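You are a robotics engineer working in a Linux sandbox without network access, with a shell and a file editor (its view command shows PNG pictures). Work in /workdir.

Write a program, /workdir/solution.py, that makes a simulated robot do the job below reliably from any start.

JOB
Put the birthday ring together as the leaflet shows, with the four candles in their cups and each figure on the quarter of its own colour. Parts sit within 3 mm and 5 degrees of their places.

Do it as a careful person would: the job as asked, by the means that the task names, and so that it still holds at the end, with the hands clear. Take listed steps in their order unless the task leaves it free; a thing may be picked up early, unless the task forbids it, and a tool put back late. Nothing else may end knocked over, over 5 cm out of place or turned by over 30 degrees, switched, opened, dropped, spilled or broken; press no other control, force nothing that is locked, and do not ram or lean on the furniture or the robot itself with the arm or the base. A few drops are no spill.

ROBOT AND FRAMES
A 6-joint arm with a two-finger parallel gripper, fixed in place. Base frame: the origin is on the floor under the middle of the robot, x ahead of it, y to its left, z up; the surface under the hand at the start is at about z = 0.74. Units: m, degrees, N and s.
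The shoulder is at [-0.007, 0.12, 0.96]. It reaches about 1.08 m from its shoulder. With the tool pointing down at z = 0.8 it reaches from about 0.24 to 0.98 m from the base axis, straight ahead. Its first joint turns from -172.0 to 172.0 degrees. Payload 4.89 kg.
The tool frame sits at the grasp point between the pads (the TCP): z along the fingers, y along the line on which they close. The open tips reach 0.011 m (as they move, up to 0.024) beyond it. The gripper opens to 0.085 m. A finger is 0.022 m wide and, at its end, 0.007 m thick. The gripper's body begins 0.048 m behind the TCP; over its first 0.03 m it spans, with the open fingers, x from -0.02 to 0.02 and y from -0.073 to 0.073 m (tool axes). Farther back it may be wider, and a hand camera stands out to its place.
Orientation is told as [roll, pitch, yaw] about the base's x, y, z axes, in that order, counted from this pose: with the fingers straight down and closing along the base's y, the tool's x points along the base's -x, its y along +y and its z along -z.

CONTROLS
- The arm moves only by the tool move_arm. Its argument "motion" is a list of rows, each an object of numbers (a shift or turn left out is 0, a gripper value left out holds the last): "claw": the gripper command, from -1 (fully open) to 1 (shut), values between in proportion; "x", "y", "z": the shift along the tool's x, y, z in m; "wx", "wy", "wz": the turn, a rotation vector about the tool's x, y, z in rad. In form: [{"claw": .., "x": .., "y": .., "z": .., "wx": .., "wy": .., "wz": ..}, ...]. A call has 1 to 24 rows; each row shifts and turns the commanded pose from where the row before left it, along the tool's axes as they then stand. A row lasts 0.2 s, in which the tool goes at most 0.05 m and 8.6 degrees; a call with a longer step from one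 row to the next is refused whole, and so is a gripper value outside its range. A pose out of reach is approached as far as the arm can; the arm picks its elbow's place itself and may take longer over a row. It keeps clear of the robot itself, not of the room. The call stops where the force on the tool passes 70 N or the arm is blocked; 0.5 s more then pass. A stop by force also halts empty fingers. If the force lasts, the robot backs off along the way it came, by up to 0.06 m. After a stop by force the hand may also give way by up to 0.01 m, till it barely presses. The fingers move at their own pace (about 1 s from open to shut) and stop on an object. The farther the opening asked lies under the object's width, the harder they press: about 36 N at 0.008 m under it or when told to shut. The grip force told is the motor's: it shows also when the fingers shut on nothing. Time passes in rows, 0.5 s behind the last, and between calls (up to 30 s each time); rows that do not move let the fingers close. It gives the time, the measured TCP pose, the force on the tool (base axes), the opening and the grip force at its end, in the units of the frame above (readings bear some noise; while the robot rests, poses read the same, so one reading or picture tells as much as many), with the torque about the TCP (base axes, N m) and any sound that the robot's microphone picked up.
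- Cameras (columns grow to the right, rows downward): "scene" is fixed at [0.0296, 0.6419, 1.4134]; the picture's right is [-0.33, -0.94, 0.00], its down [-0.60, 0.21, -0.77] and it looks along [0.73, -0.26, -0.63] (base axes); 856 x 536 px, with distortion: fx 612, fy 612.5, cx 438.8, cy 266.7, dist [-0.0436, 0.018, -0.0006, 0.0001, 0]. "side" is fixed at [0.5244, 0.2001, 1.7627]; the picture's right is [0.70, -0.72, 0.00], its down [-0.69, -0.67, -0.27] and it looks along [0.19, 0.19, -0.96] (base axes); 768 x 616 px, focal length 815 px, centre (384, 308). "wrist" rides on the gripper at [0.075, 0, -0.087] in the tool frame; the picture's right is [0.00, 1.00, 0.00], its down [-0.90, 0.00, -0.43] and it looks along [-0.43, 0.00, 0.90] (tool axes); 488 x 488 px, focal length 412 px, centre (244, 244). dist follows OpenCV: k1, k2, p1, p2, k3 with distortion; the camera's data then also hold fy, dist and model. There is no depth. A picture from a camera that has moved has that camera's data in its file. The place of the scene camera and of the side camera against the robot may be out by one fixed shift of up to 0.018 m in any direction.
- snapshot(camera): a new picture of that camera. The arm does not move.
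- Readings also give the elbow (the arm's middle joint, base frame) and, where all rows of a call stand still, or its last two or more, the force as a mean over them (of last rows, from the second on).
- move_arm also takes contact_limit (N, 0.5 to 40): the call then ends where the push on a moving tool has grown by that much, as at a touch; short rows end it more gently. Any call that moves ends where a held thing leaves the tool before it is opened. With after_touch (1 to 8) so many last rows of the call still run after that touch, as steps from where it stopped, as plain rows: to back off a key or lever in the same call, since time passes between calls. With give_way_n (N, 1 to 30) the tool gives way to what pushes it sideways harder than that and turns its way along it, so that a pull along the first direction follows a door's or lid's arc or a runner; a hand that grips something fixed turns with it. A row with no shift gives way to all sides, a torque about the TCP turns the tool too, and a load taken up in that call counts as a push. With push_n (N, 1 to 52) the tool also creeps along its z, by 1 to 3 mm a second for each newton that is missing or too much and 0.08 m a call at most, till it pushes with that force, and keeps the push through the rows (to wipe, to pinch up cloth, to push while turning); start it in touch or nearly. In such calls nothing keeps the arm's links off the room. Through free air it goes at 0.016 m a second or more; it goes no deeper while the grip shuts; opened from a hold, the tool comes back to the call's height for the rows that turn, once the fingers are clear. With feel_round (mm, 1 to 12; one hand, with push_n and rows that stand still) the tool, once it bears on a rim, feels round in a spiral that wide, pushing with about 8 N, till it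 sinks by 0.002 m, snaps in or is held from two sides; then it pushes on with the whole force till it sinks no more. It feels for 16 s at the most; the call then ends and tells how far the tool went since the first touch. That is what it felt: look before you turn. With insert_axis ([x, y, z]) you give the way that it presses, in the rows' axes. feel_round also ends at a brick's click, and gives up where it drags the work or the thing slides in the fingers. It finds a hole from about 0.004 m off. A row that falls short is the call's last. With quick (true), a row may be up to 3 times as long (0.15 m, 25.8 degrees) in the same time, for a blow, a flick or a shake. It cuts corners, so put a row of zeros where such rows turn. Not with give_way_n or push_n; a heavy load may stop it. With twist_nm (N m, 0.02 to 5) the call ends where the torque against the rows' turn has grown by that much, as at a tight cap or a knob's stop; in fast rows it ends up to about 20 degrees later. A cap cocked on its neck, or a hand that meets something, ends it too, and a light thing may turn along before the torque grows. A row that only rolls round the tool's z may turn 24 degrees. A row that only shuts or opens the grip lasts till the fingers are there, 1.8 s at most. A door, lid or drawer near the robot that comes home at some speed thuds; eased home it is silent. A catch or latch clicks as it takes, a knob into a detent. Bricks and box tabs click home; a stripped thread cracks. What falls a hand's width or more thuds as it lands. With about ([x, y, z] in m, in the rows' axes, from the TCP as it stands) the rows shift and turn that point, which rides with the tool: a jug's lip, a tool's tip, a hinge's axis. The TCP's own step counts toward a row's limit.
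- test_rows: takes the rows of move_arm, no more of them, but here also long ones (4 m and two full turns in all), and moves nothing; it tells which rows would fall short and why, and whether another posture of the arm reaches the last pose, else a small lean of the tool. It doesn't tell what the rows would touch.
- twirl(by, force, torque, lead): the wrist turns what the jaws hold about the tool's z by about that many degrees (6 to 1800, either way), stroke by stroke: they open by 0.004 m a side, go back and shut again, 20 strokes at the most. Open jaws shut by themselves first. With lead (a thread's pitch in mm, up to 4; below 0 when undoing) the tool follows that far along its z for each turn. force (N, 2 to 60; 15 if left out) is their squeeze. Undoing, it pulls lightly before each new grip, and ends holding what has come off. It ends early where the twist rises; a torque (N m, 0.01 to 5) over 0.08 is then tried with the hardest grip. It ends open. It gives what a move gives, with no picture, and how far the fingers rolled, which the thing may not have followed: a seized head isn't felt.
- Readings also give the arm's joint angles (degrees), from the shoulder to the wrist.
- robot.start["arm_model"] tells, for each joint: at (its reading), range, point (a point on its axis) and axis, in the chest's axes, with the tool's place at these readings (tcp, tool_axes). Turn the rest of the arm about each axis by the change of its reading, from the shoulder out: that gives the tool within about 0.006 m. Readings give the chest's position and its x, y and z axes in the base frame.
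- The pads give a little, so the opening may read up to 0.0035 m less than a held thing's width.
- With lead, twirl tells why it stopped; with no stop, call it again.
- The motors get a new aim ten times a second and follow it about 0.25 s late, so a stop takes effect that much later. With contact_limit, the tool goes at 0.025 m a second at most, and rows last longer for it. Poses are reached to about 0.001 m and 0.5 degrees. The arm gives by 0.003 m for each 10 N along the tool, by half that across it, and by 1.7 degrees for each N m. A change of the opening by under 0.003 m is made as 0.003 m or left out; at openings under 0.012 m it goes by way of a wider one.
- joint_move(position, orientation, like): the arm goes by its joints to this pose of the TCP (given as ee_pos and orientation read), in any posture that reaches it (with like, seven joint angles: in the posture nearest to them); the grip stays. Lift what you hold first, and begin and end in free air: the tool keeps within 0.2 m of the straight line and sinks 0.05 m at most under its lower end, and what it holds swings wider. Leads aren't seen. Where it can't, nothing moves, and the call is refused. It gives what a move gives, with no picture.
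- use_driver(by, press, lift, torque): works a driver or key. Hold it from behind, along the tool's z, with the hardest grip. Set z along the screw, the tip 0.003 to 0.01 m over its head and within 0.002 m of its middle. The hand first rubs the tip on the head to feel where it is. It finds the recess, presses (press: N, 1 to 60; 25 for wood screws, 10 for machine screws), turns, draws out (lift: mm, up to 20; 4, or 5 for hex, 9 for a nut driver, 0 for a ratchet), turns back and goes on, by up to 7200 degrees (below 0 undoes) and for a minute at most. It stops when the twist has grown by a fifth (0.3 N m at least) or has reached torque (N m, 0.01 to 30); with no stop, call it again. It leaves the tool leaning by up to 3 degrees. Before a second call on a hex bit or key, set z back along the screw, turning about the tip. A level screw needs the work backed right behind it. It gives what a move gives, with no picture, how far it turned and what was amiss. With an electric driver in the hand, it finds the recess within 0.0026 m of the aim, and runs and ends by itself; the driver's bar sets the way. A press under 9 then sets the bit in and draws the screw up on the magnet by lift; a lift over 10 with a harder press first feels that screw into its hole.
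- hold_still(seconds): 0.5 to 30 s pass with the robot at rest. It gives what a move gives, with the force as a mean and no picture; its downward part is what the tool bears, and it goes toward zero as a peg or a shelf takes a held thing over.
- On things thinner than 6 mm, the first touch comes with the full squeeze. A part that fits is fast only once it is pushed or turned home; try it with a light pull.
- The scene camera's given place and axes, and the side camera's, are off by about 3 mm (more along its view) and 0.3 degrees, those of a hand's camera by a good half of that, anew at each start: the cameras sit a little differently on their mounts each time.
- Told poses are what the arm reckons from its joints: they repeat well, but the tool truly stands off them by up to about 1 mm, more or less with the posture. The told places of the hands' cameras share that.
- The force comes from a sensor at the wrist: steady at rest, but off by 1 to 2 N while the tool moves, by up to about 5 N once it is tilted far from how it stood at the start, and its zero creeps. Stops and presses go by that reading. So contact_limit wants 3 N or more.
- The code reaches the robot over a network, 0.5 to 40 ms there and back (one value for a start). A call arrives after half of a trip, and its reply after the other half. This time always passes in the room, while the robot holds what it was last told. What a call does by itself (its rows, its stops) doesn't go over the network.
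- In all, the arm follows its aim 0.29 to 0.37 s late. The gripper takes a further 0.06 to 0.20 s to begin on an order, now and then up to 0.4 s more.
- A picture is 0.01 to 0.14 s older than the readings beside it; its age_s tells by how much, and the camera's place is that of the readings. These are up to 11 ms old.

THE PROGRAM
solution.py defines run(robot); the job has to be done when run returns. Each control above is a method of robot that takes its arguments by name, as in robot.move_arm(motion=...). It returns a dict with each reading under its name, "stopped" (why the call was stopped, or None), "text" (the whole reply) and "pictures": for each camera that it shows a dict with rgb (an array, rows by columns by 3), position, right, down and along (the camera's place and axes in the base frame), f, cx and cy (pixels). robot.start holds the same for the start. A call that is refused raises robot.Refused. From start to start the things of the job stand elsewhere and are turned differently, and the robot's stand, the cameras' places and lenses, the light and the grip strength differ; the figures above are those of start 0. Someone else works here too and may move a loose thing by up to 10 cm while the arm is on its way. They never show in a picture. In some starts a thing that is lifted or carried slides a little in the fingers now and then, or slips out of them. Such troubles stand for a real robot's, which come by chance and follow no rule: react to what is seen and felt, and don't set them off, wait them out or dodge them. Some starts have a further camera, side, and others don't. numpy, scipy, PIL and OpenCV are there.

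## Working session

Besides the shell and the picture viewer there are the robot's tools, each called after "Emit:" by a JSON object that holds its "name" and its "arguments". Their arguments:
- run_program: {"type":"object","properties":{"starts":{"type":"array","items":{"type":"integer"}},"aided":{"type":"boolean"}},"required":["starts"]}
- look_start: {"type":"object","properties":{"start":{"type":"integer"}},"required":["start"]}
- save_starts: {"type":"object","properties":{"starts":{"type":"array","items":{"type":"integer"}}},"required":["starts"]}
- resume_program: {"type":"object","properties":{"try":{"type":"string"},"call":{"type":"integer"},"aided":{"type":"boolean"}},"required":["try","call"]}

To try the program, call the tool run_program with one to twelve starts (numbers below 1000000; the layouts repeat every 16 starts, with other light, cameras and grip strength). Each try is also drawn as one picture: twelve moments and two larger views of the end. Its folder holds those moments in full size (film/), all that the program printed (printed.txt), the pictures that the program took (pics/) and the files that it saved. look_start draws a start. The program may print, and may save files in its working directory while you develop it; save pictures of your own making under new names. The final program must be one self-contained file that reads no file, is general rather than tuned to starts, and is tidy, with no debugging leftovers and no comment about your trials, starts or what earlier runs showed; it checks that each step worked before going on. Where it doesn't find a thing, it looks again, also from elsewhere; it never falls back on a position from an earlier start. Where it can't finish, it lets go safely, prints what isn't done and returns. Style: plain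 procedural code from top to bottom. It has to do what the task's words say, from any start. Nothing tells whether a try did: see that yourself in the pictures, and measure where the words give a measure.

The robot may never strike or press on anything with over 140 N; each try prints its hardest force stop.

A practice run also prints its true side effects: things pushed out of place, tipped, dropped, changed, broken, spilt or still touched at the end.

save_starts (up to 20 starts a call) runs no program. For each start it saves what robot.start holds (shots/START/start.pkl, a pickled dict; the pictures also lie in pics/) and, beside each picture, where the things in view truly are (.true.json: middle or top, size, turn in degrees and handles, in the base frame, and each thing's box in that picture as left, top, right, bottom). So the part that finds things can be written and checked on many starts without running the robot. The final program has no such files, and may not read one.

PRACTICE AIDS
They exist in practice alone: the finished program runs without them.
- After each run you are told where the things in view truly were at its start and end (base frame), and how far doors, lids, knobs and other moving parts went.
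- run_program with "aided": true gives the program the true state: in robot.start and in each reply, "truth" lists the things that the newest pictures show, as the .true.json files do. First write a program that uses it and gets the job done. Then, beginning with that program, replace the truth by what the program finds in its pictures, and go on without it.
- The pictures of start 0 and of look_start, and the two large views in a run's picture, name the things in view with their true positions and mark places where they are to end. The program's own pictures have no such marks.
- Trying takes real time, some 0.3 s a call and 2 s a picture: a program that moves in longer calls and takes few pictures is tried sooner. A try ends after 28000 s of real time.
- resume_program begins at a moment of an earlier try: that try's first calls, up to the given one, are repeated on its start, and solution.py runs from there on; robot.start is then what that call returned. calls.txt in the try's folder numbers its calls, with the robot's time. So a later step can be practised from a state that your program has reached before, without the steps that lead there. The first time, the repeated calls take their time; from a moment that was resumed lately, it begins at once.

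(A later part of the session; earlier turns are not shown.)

```bash
cd /workdir && cat src/e_move.py src/f_plan.py
```

```text
# ---------------------------------------------------------------- the arm

class Trouble(Exception):
    """A step did not go as it should."""


def lose(part, how):
    """Marks a part as one to be looked for, and gives the trouble to raise."""
    part.update(lost=True, step=None)
    return Trouble("the %s %s" % (name_of(part), how))


def tool_axes(yaw, lean=0.0):
    """Fingers closing level and across the heading yaw, their tips swung towards it by lean."""
    return about_z(yaw) @ turn([0, -math.radians(lean), 0]) @ TOOL_DOWN


def angles_of(R):
    return Rotation.from_matrix(R @ TOOL_DOWN).as_euler("xyz", degrees=True)


def axes_of(angles):
    return Rotation.from_euler("xyz", angles, degrees=True).as_matrix() @ TOOL_DOWN


def measure_arm(start):
    """The arm's lengths, from the model that the robot gives."""
    model = start["arm_model"]
    points, axes = np.array(model["point"]), np.array(model["axis"])
    across = axes[1]
    upper, fore = (np.linalg.norm(np.cross(points[b] - points[a], across)) for a, b in ((1, 3), (3, 4)))
    world["arm"] = dict(foot=np.array(start["chest position"]) + points[0], length=upper + fore,
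                        offset=(points[5] - points[0]) @ across, wrist=abs((points[6] - points[5]) @ axes[5]),
                        hand=(np.array(model["tcp"]) - points[5]) @ axes[6], roll=model["range"][6][1])


def posture(p, R):
    """For a tool pose: the reach to spare, the first and the last joint's angle, and the wrist's three joints."""
    arm = world["arm"]
    centre = p - arm["hand"] * R[:, 2]
    out = centre - arm["foot"]
    first = bearing(out) - math.degrees(math.asin(min(1.0, arm["offset"] / math.hypot(out[0], out[1]))))
    across = heading(first + 90)
    onward = np.cross(R[:, 2], across)
    bend = np.linalg.norm(onward)
    onward = unit(onward)
    joint = centre - arm["wrist"] * onward
    stretch = np.linalg.norm(joint - arm["offset"] * across - arm["foot"])
    spare = min(arm["length"] - stretch, stretch - 0.25, 0.2 * (bend - 0.4))
    last = math.degrees(math.atan2(onward @ R[:, 1], -onward @ R[:, 0]))
    return spare, first, last, np.array([centre, joint, joint - arm["offset"] * across])


def reachable(p, R, spare=0.012):
    left, _, last, _ = posture(p, R)
    return left > spare and abs(last) < world["arm"]["roll"] - 700 * spare


def path_between(p0, R0, p1, R1, step=0.04, degrees=7.0):
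    """Poses along the straight way between two, turning the way round that the last joint allows."""
    a0, a1 = angles_of(R0), angles_of(R1)
    (_, first0, last0, _), (_, first1, last1, _) = posture(p0, R0), posture(p1, R1)
    expected = (first1 - first0) - (last1 - last0)
    a1[2] = a0[2] + expected + wrapped(a1[2] - a0[2] - expected)
    count = max(1, math.ceil(max(np.linalg.norm(p1 - p0) / step, np.linalg.norm(a1 - a0) / degrees)))
    return [(p0 + (p1 - p0) * k / count, axes_of(a0 + (a1 - a0) * k / count)) for k in range(count + 1)]


def rows_along(poses):
    rows = []
    for (p0, R0), (p1, R1) in zip(poses, poses[1:]):
        values = [*((p1 - p0) @ R0), *turn_vector(R0.T @ R1)]
        rows.append({name: round(float(value), 8) for name, value in zip(("x", "y", "z", "wx", "wy", "wz"), values)})
    return rows


def claw_for(opening):
    return float(np.clip(1 - 2 * opening / FULL_OPENING, -1, 1))


def take_readings(reply):
    world["told_at"] = np.array(reply["ee_pos"], float)
    world.update(at=world["told_at"] - world["bias"], axes=axes_of(reply["orientation"]),
                 opening=float(reply["grip_width"]), force=np.array(reply["ft_force"], float), time=reply["t"])
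    return reply["stopped"]


def send(robot, poses, opening=None, **options):
    """Takes the commanded pose through these poses; returns why the arm was stopped, or None."""
    for first in range(0, len(poses), 24):
        start, chunk = world["aim"], poses[first:first + 24]
        rows = rows_along([start] + chunk)
        if opening is not None:
            rows[0]["claw"] = claw_for(opening)
        reply = robot.move_arm(motion=rows, **options)
        stopped = take_readings(reply)
        p, R = chunk[-1]
        if stopped:
            way = unit(p - start[0])
            p = start[0] + way * (way @ (world["at"] - start[0]))
        world["aim"] = (p if np.linalg.norm(p - world["at"]) < 0.003 else world["at"],
                        R if np.linalg.norm(turn_vector(R.T @ world["axes"])) < 0.02 else world["axes"])
        log("  move", len(rows), options, "t", reply["t"], world["at"].round(4), reply["orientation"], "err", ((world["at"] - chunk[-1][0]) * 1000).round(2), np.degrees(turn_vector(world["axes"] @ R.T)).round(2), "F", reply["ft_force"], reply["torque"], "w", reply["grip_width"], reply["grasp_force"], extra(reply)[:200])  # DEV
        check_hold()
        if stopped:
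            return stopped
    return None


def move_to(robot, p, R, opening=None, step=0.04, **options):
    """Goes straight to a pose; returns why it was stopped, or None."""
    return send(robot, path_between(*world["aim"], p, R, step)[1:], opening, **options)


def feel_to(robot, p, R, limit, step):
    """Goes slowly to a pose; says whether it touched something on the way."""
    return bool(move_to(robot, p, R, step=step, contact_limit=limit))


def set_opening(robot, opening):
    send(robot, [world["aim"]], opening)


def take_picture(robot):
    """A new view from the hand camera, which also tells the tool's pose more finely than the readings."""
    reply = robot.snapshot(camera="wrist")
    view = make_view(reply["pictures"]["wrist"], world["opening"])
    view["load"] = load()
    world["at"], world["axes"] = tool_of(view)
    world["offsets"].append(world["told_at"] - world["at"])
    world["bias"] = np.median(world["offsets"], axis=0)
    keep_view(view, reply)  # DEV
    return view


# ---------------------------------------------------------------- keeping clear

def hand_boxes(opening):
    """The hand as boxes in the tool frame, as (low, high) corners; all but the pads have some room added."""
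    half, tip = opening / 2, tip_reach(opening)
    boxes = [((-0.024, -half - 0.046, -0.08), (0.024, half + 0.046, -0.045)),
             ((-0.044, -0.044, -0.2), (0.044, 0.044, -0.074)),
             ((-0.068, -0.024, -0.13), (0.0, 0.024, -0.072)),
             ((0.04, -0.019, -0.125), (0.102, 0.019, -0.076))]
    for width, depth, front, back in ((0.011, 0.008, tip, tip - 0.02), (0.012, 0.019, tip - 0.014, tip - 0.04),
                                      (0.022, 0.034, tip - 0.036, -0.05)):
        boxes += [((-width, half, back), (width, half + depth, front)),
                  ((-width, -half - depth, back), (width, -half, front))]
    return np.array(boxes)


def distance_to_boxes(points, boxes):
    beyond = np.maximum(boxes[:, 0] - points[:, None], points[:, None] - boxes[:, 1])
    return float(np.min(np.linalg.norm(np.maximum(beyond, 0), axis=2) + np.minimum(beyond.max(axis=2), 0)))


def ground_clearance(points):
    """How far points are clear of the table, the boards and the leaflet, above or beside them."""
    rise = points[:, 2] - ground_height(points, 0.002)
    for margin in (-0.002, -0.006):
        rise = np.maximum(rise, np.minimum(margin, points[:, 2] - ground_height(points, margin)))
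    return float(rise.min())


def clearance(p, R, opening, parts, carried=None):
    """The least gap between the hand, with what it carries, and everything else."""
    boxes = hand_boxes(opening)
    shares = box_corners((0, 0.5, 1), (0, 0.5, 1), (0, 1))
    points = (boxes[:, None, 0] + shares * (boxes[:, None, 1] - boxes[:, None, 0])).reshape(-1, 3) @ R.T + p
    wrist = posture(p, R)[3]
    gap = min(ground_clearance(points), float(np.min(wrist[:, 2] - 0.075 - ground_height(wrist, 0.07))))
    load = None
    if carried is not None:
        load = to_base(carried, SHAPES[carried["kind"]]["skin"][::3]) @ R.T + p
        gap = min(gap, ground_clearance(load))
    for part in parts:
        if np.linalg.norm(middle_of(part) - p) < 0.4:
            skin = to_base(part, SHAPES[part["kind"]]["skin"][::2])
            gap = min(gap, distance_to_boxes((skin - p) @ R, boxes),
                      float(np.linalg.norm(skin[:, None] - wrist, axis=2).min()) - 0.075)
            if load is not None and np.linalg.norm(middle_of(part) - p) < 0.22:
                gap = min(gap, float(np.linalg.norm(skin[::2, None] - load, axis=2).min()) - 0.003)
    return gap


def standing_parts():
    """The parts that are not in the hand."""
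    return [part for part in world["parts"] if part is not world["held"]]


def load():
    """The part in the fingers, in the tool's frame; or None."""
    return world["in_hand"] if world["held"] is not None else None


def raised(p, R, height):
    """The place at this height over p, drawn in towards the robot as far as the arm's reach asks."""
    above = np.array([p[0], p[1], max(p[2], height)])
    for _ in range(30):
        if posture(above, R)[0] > 0.008:
            break
        above = above - 0.005 * unit((above - world["arm"]["foot"]) * [1, 1, 0])
    return above


def travel(robot, p, R, opening=None):
    """Goes to a pose in free air: up as far as need be, across, and down."""
    start, start_axes = world["aim"]
    width = max(world["opening"], opening or 0.0)
    carried = load()
    needed = min(0.02, *(clearance(*pose, width, standing_parts(), carried) - 0.002
                         for pose in ((start, start_axes), (p, R))))
    for height in np.arange(min(start[2], p[2]), world["table"] + 0.36, 0.015):
        high_start, high_end = raised(start, start_axes, height), raised(p, R, height)
        across = [(raised(q, Q, 0.0), Q) for q, Q in path_between(high_start, start_axes, high_end, R, 0.03)]
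        if all(clearance(q, Q, width, standing_parts(), carried) > needed for q, Q in across[::-1]):
            break
    poses = [(start, start_axes)]
    for q, Q in across[:1] + across + across[-1:] + [(p, R)]:
        poses += path_between(*poses[-1], q, Q, 0.04, 7.5)[1:]
    stopped = send(robot, poses[1:] + [(p, R)], opening)
    if not stopped and np.linalg.norm(world["at"] - p) > 0.004:
        stopped = move_to(robot, p, R)
    if stopped or np.linalg.norm(world["at"] - p) > 0.004:
        raise Trouble("the arm did not get through: %s" % stopped)


def check_hold():
    """Raises if the part that should be in the fingers is gone."""
    part = world["held"]
    if part is not None and world["opening"] < world["held_width"] - 0.0045:
        part.update(carried_to(world["in_hand"], world["at"], world["axes"]))
        world["held"] = None
        raise lose(part, "slipped out of the fingers")


# ---------------------------------------------------------------- choosing grips

# Where a turned part is gripped: height on it, width there, the most of the pads that lies beyond
# that height, and the height of what the finger tips must stay above (all in mm).
GRIPS = {"cup": (9.0, 16.8, 6.0, 1.2), "egg": (17.0, 32.2, 12.0, 0.0), "beehive": (9.6, 33.2, 8.0, 0.0),
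         "spruce": (10.0, 36.2, 8.0, 0.0), "toadstool": (25.0, 37.8, 12.0, 0.0), "candle": (56.0, 12.7, 21.0, 0.0)}
FINGER_ROOM = 0.016


def width_of(part):
    return RING_OUTER - RING_INNER if part["kind"] == "quarter" else GRIPS[part["kind"]][1] * MM


def lies(part):
    return tilt_of(part["R"]) > 28


def grip_pose(part, grip):
    """The tool's pose for a grip: (turn about the part, lean, where on a quarter)."""
    yaw, lean, where = grip
    tip = tip_reach(width_of(part))
    sine, cosine = abs(math.sin(math.radians(lean))), math.cos(math.radians(lean))
    if part["kind"] == "quarter":
        R = part["R"] @ tool_axes(where - 90 + yaw, lean)
        tips = to_base(part, (RING_MIDDLE - 0.0005) * heading(where) + (0.004 + 0.011 * sine) * UP)
        return tips - tip * R[:, 2] + 0.008 * (R[:, 2] + cosine * part["R"][:, 2]), R
    height, _, depth, floor = (value * MM for value in GRIPS[part["kind"]])
    axis = part["R"][:, 2]
    if not lies(part):
        R = swing(UP, axis) @ tool_axes(yaw, lean)
        depth = min(depth, (height - floor - 0.0025 - 0.011 * sine) / cosine)
        return part["p"] + height * axis + (depth - tip) * R[:, 2], R
    R = tool_axes(bearing(axis) + yaw, lean)
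    point = part["p"] + height * axis
    depth = min(depth, (point[2] - float(ground_height(point)) - 0.002 - 0.011 * sine) / cosine)
    if part["kind"] == "cup":
        return lying_cup_grip(part, R, tip), R
    return point + (depth - tip) * R[:, 2], R


def lying_cup_grip(part, R, tip):
    """The TCP for a lying cup: the pads' lower corner just over the flange and a little past the axis."""
    axis = part["R"][:, 2]
    side = -np.sign(R[:, 0] @ axis)
    past = unit(np.cross(R[:, 1], axis))
    corner = part["p"] + 0.003 * axis + 0.003 * past * -np.sign(past[2])
    return corner - tip * R[:, 2] - side * 0.011 * R[:, 0]


def possible_grips(part):
    """All grips to be considered, each with what speaks against it."""
    if part["kind"] == "quarter":
        return [(0.05 * abs(lean) + 0.04 * abs(where - 90), (yaw, lean, where)) for yaw in (0, 180)
                for lean in range(-25, 26, 5) for where in (90, 82, 98, 106, 114)]
    if lies(part):
        return [(0.01 * abs(lean), (yaw, lean, 0)) for yaw in (0, 180) for lean in range(-55, 56, 5)]
    most = 15 if part["kind"] == "cup" else 30
    return [(0.05 * abs(lean) + 0.002 * abs(wrapped(yaw - bearing(part["p"]))), (yaw, lean, 0))
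            for yaw in range(0, 360, 15) for lean in range(-most, most + 1, 5)]


def tool_for(in_hand, target, yaw=None):
    """The tool pose that brings the part in the hand to its target; a turned part with the hand at yaw."""
    if in_hand["kind"] == "quarter":
        R = target["R"] @ in_hand["R"].T
    else:
        R = swing(TOOL_DOWN @ in_hand["R"][:, 2], target["R"][:, 2]) @ TOOL_DOWN
        R = turn(target["R"][:, 2] * math.radians(yaw - angles_of(R)[2])) @ R
    return place_for(in_hand, target, R), R


def place_for(in_hand, target, R):
    """Where the TCP must be, with the axes R, for the foot of the part in the hand to be at its target."""
    foot = SHAPES[in_hand["kind"]]["foot"]
    return to_base(target, foot) - R @ to_base(in_hand, foot)


def pose_cost(p, R, part, others):
    """What speaks against gripping or letting go at this pose; infinite if it cannot be done."""
    if not (reachable(p, R) and reachable(p + 0.045 * UP, R, 0.007) and reachable(p - 0.07 * R[:, 2], R, 0.005)):
        return math.inf
    opening = width_of(part) + FINGER_ROOM
    gap = min(clearance(p, R, opening, others), clearance(p - 0.025 * R[:, 2], R, opening, others))
    beside = clearance(p + 0.012 * UP, R, opening + 0.008, others)
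    if gap < -0.005:
        return math.inf
    return 1500 * max(0.0, 0.0015 - gap) + 150 * max(0.0, 0.01 - beside) + 40 * max(0.0, 0.03 - posture(p, R)[0])


def best_setting(in_hand, target, others):
    """The best way to hold the hand at the target: its cost and the hand's yaw."""
    if in_hand["kind"] == "quarter":
        return pose_cost(*tool_for(in_hand, target), in_hand, others), None
    inward = bearing(world["site"]["p"] - target["p"])
    best = (math.inf, None)
    if tilt_of(in_hand["R"]) < 118:
        return best
    for turned in (0, 180, 15, -15, 165, -165, 30, -30, 150, -150, 50, -50, 130, -130, 70, -70, 110, -110, 90, -90):
        cost = 0.01 * min(abs(turned), 180 - abs(turned))
        if cost >= best[0]:
            break
        cost += pose_cost(*tool_for(in_hand, target, inward + turned), in_hand, others)
        if cost < best[0]:
            best = (cost, inward + turned)
    return best


def choose_grip(part, target):
    """The best grip that picks the part up and brings it to the target, if any: its cost, and the grip or None."""
    others = others_than(part)
    avoid = [grip for place, grip in world["failed_grips"] if np.linalg.norm(place - middle_of(part)) < 0.005]
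    best, settings = (math.inf, None), {}
    for cost, grip in sorted(possible_grips(part)):
        if cost >= best[0]:
            break
        p, R = grip_pose(part, grip)
        cost += pose_cost(p, R, part, others)
        cost += 2.0 * sum(abs(wrapped(grip[0] - g[0])) + 3 * math.dist(grip[1:], g[1:]) < 40 for g in avoid)
        if cost >= best[0]:
            continue
        key = grip if part["kind"] == "quarter" or lies(part) else grip[1]
        if key not in settings:
            in_hand = relative(part, p, R)
            settings[key] = 0.03 * (180 - tilt_of(in_hand["R"])) * lies(part)
            if target is not None:
                settings[key] += best_setting(in_hand, target, others)[0]
        if cost + settings[key] < best[0]:
            best = (cost + settings[key], grip)
    return best


def room_for_ring(centre, others):
    """How much room a ring with its middle here has to the boards, the leaflet, the table's edge and the parts."""
    room = float(sample(world["on_table"].astype(np.float32), cell_of(centre)[None, None])[0, 0]) - 0.02
    for radius in np.arange(0.04, 0.2, 0.01):
        circle = centre + radius * np.array([heading(a) for a in range(0, 360, 10)])
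        if ground_height(circle).max() > world["table"]:
            room = min(room, radius - 0.005)
            break
    for part in others:
        skin = to_base(part, SHAPES[part["kind"]]["skin"][::4])
        room = min(room, float(np.linalg.norm((skin - centre)[:, :2], axis=1).min()))
    return room - RING_OUTER


def choose_site():
    """A free place for the ring, well within reach, and turned so that every quarter can be set in."""
    red = quarter_of("red")
    others = others_than(red)
    sites = []
    for offset in box_corners(np.arange(-0.45, 0.451, 0.02), np.arange(-0.45, 0.451, 0.02), (0,)):
        centre = red["p"] * [1, 1, 0] + world["table"] * UP + offset
        reach = level_distance(centre, world["arm"]["foot"])
        if 0.45 < reach < 0.76:
            room = room_for_ring(centre, others)
            sites.append((60 * max(0.0, 0.055 - room) + 500 * max(0.0, 0.012 - room) + 20 * max(0.0, abs(reach - 0.6) - 0.04)
                          + 2 * np.linalg.norm(offset), tuple(centre)))
    centre = np.array(min(sites)[1])
    best = (math.inf, None)
    for turned in (0, 20, -20, 40, -40, 60, -60, 90, -90):
        cost = 0.01 * abs(turned)
        if cost >= best[0]:
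            break
        yaw = bearing(red["R"][:, 0]) + turned
        for k, colour in enumerate(RING_ORDER):
            if quarter_of(colour) is not None and cost < best[0]:
                cost += min(50.0, choose_grip(quarter_of(colour), dict(p=centre, R=about_z(yaw + 90 * k)))[0])
        if cost < best[0]:
            best = (cost, dict(p=centre, R=about_z(yaw)))
    return best[1]
```

```bash
cd /workdir && cat src/g_look.py src/h_ring.py
```

```text
# ---------------------------------------------------------------- looking around

ALL_SMALL_PARTS = ["cup"] * 4 + list(FIGURE_OF.values()) + ["candle"] * 4


def work_bearing(picture):
    """In which direction the work lies, by the coloured patches that the fixed camera sees on the mat."""
    view = make_view(picture, FULL_OPENING)
    centre = view["told_at"] + view["told_axes"][2] * (world["table"] - view["told_at"][2]) / view["told_axes"][2, 2]
    world["map_corner"] = centre[:2] - CELL * CELLS / 2
    balance_colours([view])
    mat = (from_above(view, colour_map(view, "mat"), 0.0) > 0.5).astype(np.uint8)
    mat = hull_of(cv2.morphologyEx(mat, cv2.MORPH_OPEN, disc(0.03)))
    bearings = []
    for colour in ("green", "red", "blue"):
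        _, peak, _, cell = cv2.minMaxLoc(cv2.GaussianBlur(from_above(view, colour_map(view, colour), 0.03), (0, 0), 8) * mat)
        if peak > 0.25:
            bearings.append(bearing(place_of(cell)))
    world["gains"] = np.ones(3, np.float32)
    return float(np.median(bearings)) if bearings else bearing(centre)


def look_from(robot, p, R, opening=None):
    """A view from this pose, with the fingers at this opening if they are empty."""
    travel(robot, p, R, opening if world["held"] is None else None)
    return take_picture(robot)


def sweep(robot, wide):
    """Pictures of the whole work area, from three arcs over it."""
    views = []
    half = 52 if wide else 39
    for reach, lean, count, way in ((0.5, 0, 4, 1), (0.72, 0, 7, -1), (0.76, 15, 7, 1)):
        for angle in world["bearing"] + way * np.linspace(-half, half, count + wide * 3):
            p = (reach - 0.06 * wide) * heading(angle) + (world["table"] + 0.27) * UP
            views.append(look_from(robot, p, tool_axes(angle, lean), FULL_OPENING))
    return views


def look_round(robot, point, turns, distance=0.22):
    """Pictures of a point from several sides; turns are (yaw from the robot's side, lean)."""
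    views = []
    for turned, lean in turns:
        for extra_lean, farther in ((0, 0), (0, 0.05), (15, 0), (15, 0.05), (30, 0.05), (30, 0.12)):
            R = turn(heading(bearing(point) - 90) * math.radians(extra_lean)) @ tool_axes(bearing(point) + turned, lean)
            p = point - R @ (CAMERA_AT + (distance + farther) * CAMERA_ALONG)
            if reachable(p, R) and clearance(p, R, FULL_OPENING, standing_parts(), load()) > 0.015:
                views.append(look_from(robot, p, R, FULL_OPENING))
                break
    return views


def others_than(*parts):
    return [other for other in standing_parts() if not any(other is part for part in parts)]


def forget(part):
    world["parts"] = [other for other in world["parts"] if other is not part]


def refit(part, views, shift=4.0):
    """Measures a standing part again, expecting it within shift mm; says whether it is still there."""
    trial = dict(part)
    spans = (14, 10, 7, 5, 3, 2) if shift > 2 else (5, 3, 2, 2)
    if part["kind"] == "quarter" and tilt_of(part["R"]) < 0.5:
        freedom = [shift, shift, 0, 0, 0, shift]
    elif part.get("sunk"):
        freedom = [shift, shift, 0, 0, 0, 0]
    else:
        freedom = [shift, shift, 1, 3, 3, 2 * shift]
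    share = fit_part(trial, views, freedom, others_than(part), spans)
    log("  refit", pose_text(trial), "share %.2f seen %d" % (share, trial["seen"]), "moved", ((middle_of(trial) - middle_of(part)) * 1000).round(2), truth_error(trial))  # DEV
    if share > 0.5 and trial["seen"] > 40:
        part.update(trial)
        return True
    return False


def quarter_of(colour):
    return next((part for part in world["parts"] if part["kind"] == "quarter" and part["colour"] == colour), None)


def missing_small_parts():
    missing = list(ALL_SMALL_PARTS)
    for part in world["parts"]:
        if part["kind"] in missing:
            missing.remove(part["kind"])
    return missing


def set_on_ground(part):
    """Puts a part that stands level at exactly the height of the table or of a board."""
    for height in (0.0, BOARD_HEIGHT):
        if tilt_of(part["R"]) < 0.5 and abs(part["p"][2] - world["table"] - height) < 0.006:
            if part["kind"] == "quarter" or part.get("sunk"):
                part["p"] = np.append(part["p"][:2], world["table"] + height)


def take_stock(views):
    """Forgets the parts that these views do not find in their places, and looks for all that are missing."""
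    for part in standing_parts():
        near = nearest_views(views, part)
        if near and not refit(part, near) and len(visible_contour(near[0], part, others_than(part))[0]) > 40:
            forget(part)
    for colour in RING_ORDER:
        if quarter_of(colour) is None:
            part = find_quarter(views, colour, standing_parts())
            if part is not None:
                set_on_ground(part)
                world["parts"].append(part)
    review()
    for step in STEPS[4:]:
        kind, seat = step[0], seat_for(step)
        if seat is not None and kind in missing_small_parts() and placed(step) is None:
            part = new_part(kind, COLOUR_OF[kind], seat["p"], seat["R"])
            if seen_in_seat(part, seat, nearest_views(views, part)):
                world["parts"].append(dict(part, step=step))
    for part in find_small_parts(views, missing_small_parts(), standing_parts()):
        set_on_ground(part)
        world["parts"].append(part)
    for part in world["parts"]:  # DEV
        log(" stock", pose_text(part), part.get("sunk"), part.get("step"), "%.2f" % part.get("share", 0), truth_error(part))  # DEV
    for view in views:
        view["maps"].clear()


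def survey(robot, wide=False):
    """Looks over the whole work area."""
    views = sweep(robot, wide)
    if len(world["boards"]) < 2 or world["leaflet"] is None:
        balance_colours(views)
        map_table(views)
        log("boards", world["boards"], world["leaflet"])  # DEV
    take_stock(views)
    world["survey"] = views


def all_found():
    return len(world["parts"]) == len(STEPS)


def search(robot):
    """Looks for lost parts: round the places where they were last known, then over the whole table."""
    for part in [part for part in world["parts"] if part.get("lost")]:
        forget(part)
        spot = np.append(middle_of(part)[:2], world["table"] + 0.02)
        take_stock(look_round(robot, spot, ((0, 0), (-70, 15), (70, 15), (0, -20)), 0.3))
    for wide in (False, True):
        if not all_found():
            survey(robot, wide)


def examine(robot, part):
    """Looks closely, from several sides, at a part that does not stand in a hole."""
    views = look_round(robot, middle_of(part), ((0, 0), (-75, 15), (75, 15)), 0.2)
    others = others_than(part)
    share = fit_part(part, views, [5, 5, 4, 8, 8, 8], others, (12, 8, 5, 3, 2, 2)) if views else 0.0
    if share < 0.8 and part["kind"] != "quarter":
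        better = identify([part["kind"]], middle_of(part), views, others)
        if better is not None and better["share"] > share:
            part.update(dict(sunk=False), **better)
            share = better["share"]
    log("  examined", pose_text(part), "%.2f" % share, truth_error(part))  # DEV
    if share < 0.45:
        raise lose(part, "is not where it was")


def calibrate_camera(robot, quarter):
    """Finds how the hand camera sits on its mount, by looking at one quarter from all sides."""
    turns = ((-140, 0), (-90, 20), (-40, -20), (0, 0), (40, 20), (90, -20), (140, 0))
    views = look_round(robot, middle_of(quarter), turns, 0.2)
    trial, mount = dict(quarter), world["mount"]
    share = fit_part(trial, views, [5, 5, 0, 0, 0, 5], others_than(quarter), spans=(14, 10, 8, 5, 3, 2, 2),
                     mount_freedom=[2, 2, 2, 0.2, 0.2, 0.2])
    log("calibrated", len(views), share, (world["mount"][:3] * 1000).round(2), np.degrees(world["mount"][3:]).round(3), truth_error(trial))  # DEV
    if share < 0.7:
        world["mount"] = mount
        raise lose(quarter, "is not where it was put")
    quarter.update(trial)
    world["calibrated"] = True
    for part in others_than(quarter):
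        refit(part, nearest_views(world["survey"], part))


# ---------------------------------------------------------------- the ring and the steps of the leaflet

STEPS = ([("quarter", colour) for colour in RING_ORDER] + [("cup", colour) for colour in RING_ORDER]
         + [(FIGURE_OF[colour], colour) for colour in RING_ORDER] + [("candle", colour) for colour in RING_ORDER])
CANDLE_SEAT = 0.0165


def step_name(step):
    return "the %s quarter" % step[1] if step[0] == "quarter" else "the %s on the %s quarter" % step


def suits(part, step):
    return part["kind"] == step[0] and (step[0] != "quarter" or part["colour"] == step[1])


def placed(step):
    """The part with which this step is done, or None."""
    return next((part for part in world["parts"] if part.get("step") == step), None)


def quarter_seat(colour):
    """Where a quarter belongs: the first on the site, the others with the socket on the tail before it."""
    index = RING_ORDER.index(colour)
    if index == 0:
        return world["site"]
    first, before = placed(STEPS[0]), placed(STEPS[index - 1])
    if first is None or before is None:
        return None
    socket = to_base(before, RING_MIDDLE * heading(135))
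    tail = to_base(first, RING_MIDDLE * heading(135 + 90 * index))
    R = about_z(bearing(socket - tail))
    p = (socket + tail) / 2 - R @ SHAPES["quarter"]["foot"] if index == 3 else socket - R @ (RING_MIDDLE * heading(45))
    return dict(p=np.append(p[:2], world["table"]), R=R)


def seat_for(step):
    """The pose in which a step leaves its part, or None while what it goes into is not there."""
    kind, colour = step
    if kind == "quarter":
        return quarter_seat(colour)
    below = placed(("cup" if kind == "candle" else "quarter", colour))
    if below is None:
        return None
    if kind == "candle":
        return dict(p=below["p"] + CANDLE_SEAT * UP, R=np.eye(3))
    hole = heading(CUP_HOLE_ANGLE if kind == "cup" else FIGURE_HOLE_ANGLE)
    return dict(p=to_base(below, RING_MIDDLE * hole + RING_HEIGHT * UP), R=np.eye(3))


def sits_in(part, seat):
    if part["kind"] == "quarter":
        return (np.linalg.norm(middle_of(part) - to_base(seat, SHAPES["quarter"]["middle"])) < 0.0028
                and np.linalg.norm(turn_vector(part["R"].T @ seat["R"])) < math.radians(3))
    return np.linalg.norm(part["p"] - seat["p"]) < 0.0026 and tilt_of(part["R"]) < 4.5


def review():
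    """Notes of every part which step it fulfils, if any."""
    red = quarter_of("red")
    if red is not None and red is not world["held"] and world["site"] is not None and lies_flat(red):
        joined = any(other["kind"] == "quarter" and level_distance(other["p"], red["p"]) < 0.004
                     for other in others_than(red))
        if joined or level_distance(red["p"], world["site"]["p"]) < 0.02:
            world["site"] = dict(p=red["p"], R=red["R"])
    for part in world["parts"]:
        part["step"] = None
    for step in STEPS:
        seat = seat_for(step)
        for part in standing_parts():
            if seat is not None and suits(part, step) and not part.get("lost") and sits_in(part, seat):
                part["step"] = step


def lies_flat(quarter):
    return tilt_of(quarter["R"]) < 1.5 and abs(quarter["p"][2] - world["table"]) < 0.002


def follow_ring(views):
    """Measures the ring again, as one piece and then quarter by quarter, and moves what it carries along."""
    quarters = [placed(step) for step in STEPS[:4] if placed(step) is not None]
    if not quarters:
        return
    trials, others = [dict(quarter) for quarter in quarters], others_than(*quarters)
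    share = fit_part(trials[0], views, [4, 4, 0, 0, 0, 2], others, (14, 10, 7, 5, 3, 2), joined=trials[1:])
    log("  ring share %.2f seen %d" % (share, trials[0]["seen"]), [((middle_of(t) - middle_of(q))[:2] * 1000).round(1).tolist() for t, q in zip(trials, quarters)])  # DEV
    if trials[0]["seen"] < 30:
        return
    if share < 0.4:
        raise lose(min(quarters, key=lambda quarter: level_distance(middle_of(quarter), world["at"])), "has moved")
    for quarter, trial in zip(quarters, trials):
        fit_part(trial, views, [0.4, 0.4, 0, 0, 0, 0.3], others + [t for t in trials if t is not trial], (3, 2, 2))
        riders = [part for part in world["parts"] if part.get("step") and part["step"][1] == quarter["colour"]]
        move_along(riders, quarter, trial)
    log("   ", [truth_error(q)[9:] for q in quarters])  # DEV


def seen_in_seat(part, seat, views):
    """Whether the views show the part sitting home in this seat; if so, that is where it is taken to be."""
    trial = dict(part, p=seat["p"], R=seat["R"], sunk=part["kind"] != "quarter")
    if not views or part["kind"] != "quarter" and body_likeness(trial, views) < 0.5:
        return False
    level = dict(trial)
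    freedom = [2, 2, 3, 1.5, 1.5, 2] if part["kind"] == "quarter" else [0.5, 0.5, 4, 3, 3, 0]
    share = fit_part(trial, views, freedom, others_than(part), (10, 7, 5, 3, 2, 2))
    log("  seat", pose_text(trial), "share %.2f seen %d" % (share, trial["seen"]), ((trial["p"] - seat["p"]) * 1000).round(2), truth_error(trial))  # DEV
    if share < 0.5 or not sits_in(trial, seat):
        return False
    freedom = [2, 2, 0, 0, 0, 2] if part["kind"] == "quarter" else [0.4, 0.4, 0, 0, 0, 0]
    fit_part(level, views, freedom, others_than(part), (8, 5, 3, 2, 2))
    part.update(level)
    return True


def inspect_ring(robot):
    """Looks at the finished ring from all round; says whether every part sits home."""
    views = []
    for angle in (-135, -45, 45, 135):
        centre = placed(STEPS[0])["p"]
        views += look_round(robot, centre + 0.04 * heading(bearing(centre) + angle) + 0.03 * UP, ((angle, 0),), 0.3)
    follow_ring(views)
    review()
    for step in STEPS:
        part = placed(step)
        if part is not None and step != STEPS[0] and not seen_in_seat(part, seat_for(step), nearest_views(views, part)):
            raise lose(part, "does not sit home")
    return all(placed(step) is not None for step in STEPS)
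```

```bash
cd /workdir && cat src/i_job.py
```

```text
# ---------------------------------------------------------------- picking up

def choose_part(robot, step):
    """The loose part to take for a step, its grip, and whether that grip can bring it to its seat."""
    seat = seat_for(step)
    loose = [part for part in standing_parts() if suits(part, step) and not part.get("step")]
    if not loose:
        survey(robot, wide=True)
        raise Trouble("there was no part in sight for %s" % step_name(step))
    for part in loose:
        if not (part.get("sunk") or part["kind"] == "quarter" and tilt_of(part["R"]) < 0.5):
            examine(robot, part)
            loose = [part] if choose_grip(part, None)[1] is not None else loose
            break
    for target in (seat, None):
        (cost, grip), part = min(((choose_grip(part, target), part) for part in loose), key=lambda pair: pair[0][0])
        if grip is not None:
            log("STEP", step, pose_text(part), "cost %.2f" % cost, grip, target is not None, "seat", seat["p"].round(4), "time", world["time"], round(time.process_time()))  # DEV
            return part, grip, target is not None
    raise lose(part, "cannot be gripped where it lies")


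def pick_up(robot, part, grip):
    width = width_of(part)
    for _ in range(3):
        p, R = grip_pose(part, grip)
        above = look_from(robot, p - 0.065 * R[:, 2], R, max(0.06, width + FINGER_ROOM))
        if not refit(part, [above]):
            raise lose(part, "is not where it was")
        if np.linalg.norm(grip_pose(part, grip)[0] - p) < 0.005:
            break
    p, R = grip_pose(part, grip)
    move_to(robot, p - 0.04 * R[:, 2], R, width + FINGER_ROOM)
    world["failed_grips"].append((middle_of(part), grip))
    if feel_to(robot, p, R, 5, 0.004) and np.linalg.norm(world["at"] - p) > 0.002:
        raise lose(part, "was not free for the fingers")
    close = take_picture(robot)
    if not refit(part, [above, close], 2.0):
        raise lose(part, "is not between the fingers")
    miss = world["at"] - grip_pose(part, grip)[0]
    if np.linalg.norm(miss[:2]) > 0.0009:
        move_to(robot, world["aim"][0] - miss * [1, 1, 0], R)
    in_hand = relative(dict(part, sunk=False), world["at"], world["axes"])
    set_opening(robot, width - 0.008)
    if abs(world["opening"] - width) > 0.004:
        set_opening(robot, width + FINGER_ROOM)
        raise lose(part, "did not come between the fingers")
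    world["failed_grips"].pop()
    if part.get("sunk"):
        part["home"] = dict(p=part["p"], R=part["R"])
    world.update(held=part, held_width=world["opening"], in_hand=in_hand, gripped=in_hand["R"], misses=0)
    log("  gripped", (to_base(in_hand, SHAPES[part["kind"]]["foot"]) * 1000).round(2), world["opening"])  # DEV
    way = UP if lies(part) or part["kind"] == "quarter" else part["R"][:, 2]
    feel_to(robot, world["aim"][0] + 0.034 * way, R, 25, 0.004)


def measure_in_hand(view, finely):
    """Measures how the part sits in the fingers, finely or as a check; says whether it has slid in them."""
    views, before = [seen_from_tool(view)], world["in_hand"]
    kept, slid, slid_share = dict(before), before, 0.0
    freedom = [1.5, 1.5, 0.2, 0, 0.3, 2] if before["kind"] == "quarter" else [0.5, 1.2, 0.2, 0.7, 0.5, 0.7]
    kept_share = fit_part(kept, views, freedom, spans=(6, 4, 3, 2, 2))
    down = -UP @ world["axes"]
    for sink, tip in ((0, 0), (6, 0), (0, 8), (0, -8), (12, 0), (-6, 0), (0, 18), (0, -18), (20, 0)):
        trial = carried_to(before, sink * MM * down, turn([0, math.radians(tip), 0]))
        share = fit_part(trial, views, [4, 1.5, 5, 1.5, 5, 2], spans=(14, 10, 7, 5, 3, 2, 2))
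        if share > slid_share + 0.05 and trial["seen"] > 0.5 * kept["seen"]:
            slid, slid_share = trial, share
        if max(kept_share, slid_share) > 0.72:
            break
    skin = SHAPES[before["kind"]]["skin"]
    apart = np.linalg.norm(project(views[0], to_base(slid, skin)) - project(views[0], to_base(before, skin)), axis=1)
    has_slid = slid_share > max(0.55, kept_share + 0.15) and apart.mean() > 3.5
    foot = SHAPES[before["kind"]]["foot"]  # DEV
    log("  in hand", name_of(kept), "kept %.2f seen %d" % (kept_share, kept["seen"]), (to_base(kept, foot) * 1000).round(2), np.degrees(turn_vector(kept["R"] @ before["R"].T)).round(2), truth_error(carried_to(kept, *tool_of(view))), "| free %.2f" % slid_share, (to_base(slid, foot) * 1000).round(2), np.degrees(turn_vector(slid["R"] @ before["R"].T)).round(2), "apart %.1f" % apart.mean(), "SLID" * int(has_slid))  # DEV
    if finely and max(kept_share, slid_share) < 0.35:
        raise Trouble("the %s is not seen in the fingers" % name_of(before))
    if has_slid or finely:
        world["in_hand"] = slid if has_slid else kept
    return has_slid


def gauge_by_touch(robot, R):
    """Feels on the mat how far a turned part stands out of the fingers, which one picture tells only roughly."""
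    in_hand = world["in_hand"]
    foot = SHAPES[in_hand["kind"]]["foot"]
    p = place_for(in_hand, dict(p=world["site"]["p"] - foot, R=np.eye(3)), R)
    if clearance(p, R, world["opening"], standing_parts()) < 0.006:
        p = place_for(in_hand, dict(p=free_spot() - foot, R=np.eye(3)), R)
    travel(robot, raised(p + 0.03 * UP, R, 0.0), R)
    touched = feel_to(robot, p - 0.012 * UP, R, 3.5, 0.0015)
    ray = middle_of(in_hand) - CAMERA_AT
    felt = carried_to(in_hand, touched * ray * (p[2] - world["at"][2]) / (R @ ray)[2], np.eye(3))
    straight = dict(felt, R=world["gripped"], p=to_base(felt, foot) - world["gripped"] @ foot)
    move_to(robot, p + 0.035 * UP, R)
    view = take_picture(robot)
    shares = [fit_part(part, [seen_from_tool(view)], [2, 1.2, 0.2, 1, 1.5, 1], spans=(10, 7, 5, 3, 2, 2))
              for part in (straight, felt)]
    world["in_hand"] = felt if shares[1] > shares[0] + 0.1 else straight
    log("  gauged", shares, (to_base(world["in_hand"], foot) * 1000).round(2), truth_error(carried_to(world["in_hand"], *tool_of(view))))  # DEV


# ---------------------------------------------------------------- setting in

def setting_pose(seat):
    """The tool's pose that puts the part in the hand into this seat."""
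    cost, yaw = best_setting(world["in_hand"], seat, standing_parts())
    if cost == math.inf:
        world["misses"] = MOST_MISSES
        raise Trouble("the %s cannot be set in as it is held" % name_of(world["held"]))
    return tool_for(world["in_hand"], seat, yaw)


def looking_place(seat, p, R):
    """A place for the TCP from which the part is seen against the bare mat, and the ring beside it."""
    in_hand = world["in_hand"]
    if placed(STEPS[0]) is None:
        place = p + 0.05 * UP
    elif in_hand["kind"] == "quarter":
        place = to_base(seat, RING_MIDDLE * heading(45)) - 0.085 * seat["R"][:, 1] - 0.04 * R[:, 0]
        place[2] = p[2] + 0.06
    else:
        ray = R @ unit(middle_of(in_hand) - CAMERA_AT)
        place = placed(STEPS[0])["p"] - R @ middle_of(in_hand) - 0.05 * ray
        place[2] = p[2] + 0.036
    for _ in range(12):
        if clearance(place, R, world["opening"], standing_parts(), in_hand) > 0.014:
            break
        place = place + 0.01 * UP
    return raised(place, R, 0.0)


def line_up(robot, seat, R):
    """Brings the part exactly over its seat. The motors leave out tiny steps, so each goes by a short detour."""
    for attempt in range(7):
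        miss = (world["at"] - place_for(world["in_hand"], seat, world["axes"])) * [1, 1, 0]
        twist = turn_vector(world["axes"] @ R.T)[2] if world["in_hand"]["kind"] == "quarter" else 0.0
        log("  line", (miss[:2] * 1000).round(2), round(math.degrees(twist), 2))  # DEV
        if np.linalg.norm(miss) < 0.00035 and abs(twist) < math.radians(0.2):
            return
        p, Q = world["aim"][0] - 0.8 * miss, turn(-0.8 * twist * UP) @ world["aim"][1]
        detour = about_z(math.copysign(2.0, twist)) if abs(twist) > math.radians(0.12) else np.eye(3)
        send(robot, [(p + 0.004 * heading(45 + 110 * attempt), detour @ Q), (p, Q)])


def press_home(robot, seat):
    """Lowers the part into its seat by feel; says whether it went home."""
    home = place_for(world["in_hand"], seat, world["axes"])[2]
    quarter = world["in_hand"]["kind"] == "quarter"
    for limit in (4, 7 if quarter else 10):
        feel_to(robot, np.append(world["aim"][0][:2], home - 0.012), world["aim"][1], limit, 0.0013)
        log("SET", name_of(world["held"]), limit, "left", ((world["at"] - place_for(world["in_hand"], seat, world["axes"])) * 1000).round(2), "F", world["force"])  # DEV
        if world["at"][2] - home < 0.0012:
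            return True
    if world["at"][2] - home > 0.004 and (world["misses"] > 1 or not quarter):
        move_to(robot, *world["aim"], push_n=10, feel_round=3, insert_axis=[float(v) for v in -UP @ world["axes"]])
        log("FELT left", ((world["at"][2] - home) * 1000).round(2))  # DEV
    return world["at"][2] - home < 0.003


def let_go(robot):
    """Opens the fingers a little and draws the hand back."""
    part = world["held"]
    part.update(carried_to(world["in_hand"], world["at"], world["axes"]), home=part.get("home"))
    world["held"] = None
    set_opening(robot, world["held_width"] + 0.014)
    draw_back(robot)


def draw_back(robot):
    p, R = world["aim"]
    back = p - 0.065 * R[:, 2]
    send(robot, path_between(p, R, back, R, 0.015)[1:] + [(back, R)])


def set_in(robot, step):
    part = world["held"]
    depth = RING_HEIGHT if part["kind"] == "quarter" else -SHAPES[part["kind"]]["foot"][2]
    p, R = setting_pose(seat_for(step))
    far = look_from(robot, looking_place(seat_for(step), p, R), R)
    has_slid = measure_in_hand(far, True)
    follow_ring([far])
    if part["kind"] != "quarter" and (has_slid or world["misses"] > 0):
        gauge_by_touch(robot, setting_pose(seat_for(step))[1])
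    p, R = setting_pose(seat_for(step))
    travel(robot, p + (depth + 0.018) * UP, R)
    if feel_to(robot, p + (depth + 0.0035) * UP, R, 4, 0.003):
        raise Trouble("the %s touched something over its seat" % name_of(part))
    near = take_picture(robot)
    if measure_in_hand(near, False):
        raise Trouble("the %s slid in the fingers" % name_of(part))
    follow_ring([far, near])
    if part["kind"] == "candle":
        refit(placed(("cup", step[1])), [far, near], 0.4)
    seat = seat_for(step)
    line_up(robot, seat, tool_for(world["in_hand"], seat, angles_of(R)[2])[1])
    if not press_home(robot, seat):
        raise Trouble("the %s did not go home" % name_of(part))
    let_go(robot)
    after = take_picture(robot)
    follow_ring([after])
    if not seen_in_seat(part, seat_for(step), [after]):
        raise lose(part, "does not sit home")
    part["step"] = step


# ---------------------------------------------------------------- putting a part aside

def free_spot():
    """A roomy place on the mat, well within reach and clear of the ring's site."""
    spots = []
    for reach in np.arange(0.42, 0.76, 0.03):
        for angle in world["bearing"] + np.arange(-48, 49, 4):
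            spot = reach * heading(angle) + world["table"] * UP
            room = min(room_for_ring(spot, standing_parts()) + RING_OUTER,
                       level_distance(spot, world["site"]["p"]) - RING_OUTER)
            spots.append((0.05 * abs(reach - 0.58) + 0.02 * level_distance(spot, world["at"]) - min(room, 0.13), tuple(spot)))
    return np.array(min(spots)[1])


def laying_pose(target):
    """A tool pose that lays the part in the hand on a free spot, so that it can be taken up for the target."""
    in_hand, spot = world["in_hand"], free_spot()
    rests = [0.0] if in_hand["kind"] == "quarter" else [tilt for tilt, _ in resting_poses(in_hand["kind"])]
    choices = []
    for lean in range(-60, 61, 2):
        tilt = tilt_of(tool_axes(0, lean) @ in_hand["R"])
        cost = min(0.3 * abs(tilt - rest) + 0.05 * rest for rest in rests) + 0.01 * abs(lean)
        choices += [(cost + 0.003 * abs(turned), bearing(spot) + turned, lean) for turned in range(-150, 181, 30)]
    best = (math.inf, None)
    for cost, yaw, lean in sorted(choices):
        if cost + 1.5 >= best[0]:
            break
        R = tool_axes(yaw, lean)
        laid = carried_to(in_hand, np.zeros(3), R)
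        p = spot - middle_of(laid) * [1, 1, 0] - to_base(laid, SHAPES[laid["kind"]]["skin"])[:, 2].min() * UP
        cost += pose_cost(p, R, in_hand, standing_parts())
        if cost < best[0]:
            cost += min(3.0, choose_grip(carried_to(in_hand, p, R), target)[0])
            best = min(best, (cost, (p, R)), key=lambda pair: pair[0])
    return best[1]


def put_aside(robot, target=None):
    """Puts the part in the hand back into its hole in the board, or else lays it on the mat."""
    part, home = world["held"], world["held"].get("home")
    if home is not None and best_setting(world["in_hand"], home, standing_parts())[0] < math.inf:
        part["home"] = None
        p, R = setting_pose(home)
        travel(robot, p + 0.03 * UP, R)
        feel_to(robot, p + 0.018 * UP, R, 4, 0.003)
        line_up(robot, home, R)
        if not press_home(robot, home):
            raise Trouble("the %s did not go back into its hole" % name_of(part))
    else:
        pose = laying_pose(target)
        if pose is None:
            raise Trouble("there is no place to lay the %s" % name_of(part))
        travel(robot, pose[0] + 0.03 * UP, pose[1])
        feel_to(robot, pose[0] - 0.008 * UP, pose[1], 4, 0.002)
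    let_go(robot)
    part["lost"] = True


# ---------------------------------------------------------------- the job

MOST_MISSES, MOST_TROUBLES, MOST_SECONDS = 4, 12, 900


def back_off(robot):
    """Takes the hand into free air after something went wrong."""
    if world["held"] is None:
        draw_back(robot)
    else:
        world["misses"] += 1
        feel_to(robot, world["aim"][0] + 0.035 * UP, world["aim"][1], 25, 0.004)


def next_step():
    return next((step for step in STEPS if placed(step) is None), None)


def carry_on(robot):
    """Does the next thing that is to be done; says whether the ring is finished."""
    if any(part.get("lost") for part in standing_parts()) or world["site"] is None and not all_found():
        search(robot)
    step = next_step()
    if step is None:
        return inspect_ring(robot)
    if world["held"] is not None:
        if suits(world["held"], step) and world["misses"] < MOST_MISSES:
            set_in(robot, step)
        else:
            put_aside(robot)
    elif step != STEPS[0] and not world["calibrated"]:
        calibrate_camera(robot, placed(STEPS[0]))
    else:
        if step == STEPS[0] and quarter_of("red") is not None:
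            world["site"] = choose_site()
        part, grip, direct = choose_part(robot, step)
        pick_up(robot, part, grip)
        if not direct:
            put_aside(robot, seat_for(step))
    return False


def leave(robot):
    """Puts down what is still in the hand, and raises the hand clear of the work."""
    for _ in range(3):
        try:
            if world["held"] is not None:
                put_aside(robot)
            yaw = bearing(world["at"])
            travel(robot, 0.42 * heading(yaw) + (world["table"] + 0.3) * UP, tool_axes(yaw), FULL_OPENING)
            return
        except (Trouble, robot.Refused) as trouble:
            print("On leaving: %s." % trouble)


def run(robot):
    world.update(mount=np.zeros(6), gains=np.ones(3, np.float32), table=0.74, bias=np.zeros(3), offsets=[],
                 boards=[], leaflet=None, parts=[], held=None, site=None, calibrated=False, failed_grips=[])
    measure_arm(robot.start)
    take_readings(robot.start)
    world["aim"] = (world["at"], world["axes"])
    world["bearing"] = work_bearing(robot.start["pictures"]["scene"])
    world["map_corner"] = 0.75 * heading(world["bearing"])[:2] - CELL * CELLS / 2
    survey(robot)
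    troubles, troubled, finished = [], False, False
    while not finished and troubles.count(next_step()) < MOST_TROUBLES and world["time"] < MOST_SECONDS:
        try:
            if troubled:
                troubled = False
                back_off(robot)
            finished = carry_on(robot)
        except (Trouble, robot.Refused) as trouble:
            print("Trouble: %s." % trouble)
            log("TROUBLE", trouble, world["time"])  # DEV
            troubles.append(next_step())
            troubled = True
    leave(robot)
    undone = [step_name(step) for step in STEPS if placed(step) is None]
    print("The ring is finished." if finished else "Not done: %s." % (", ".join(undone) or "the last check"))
```

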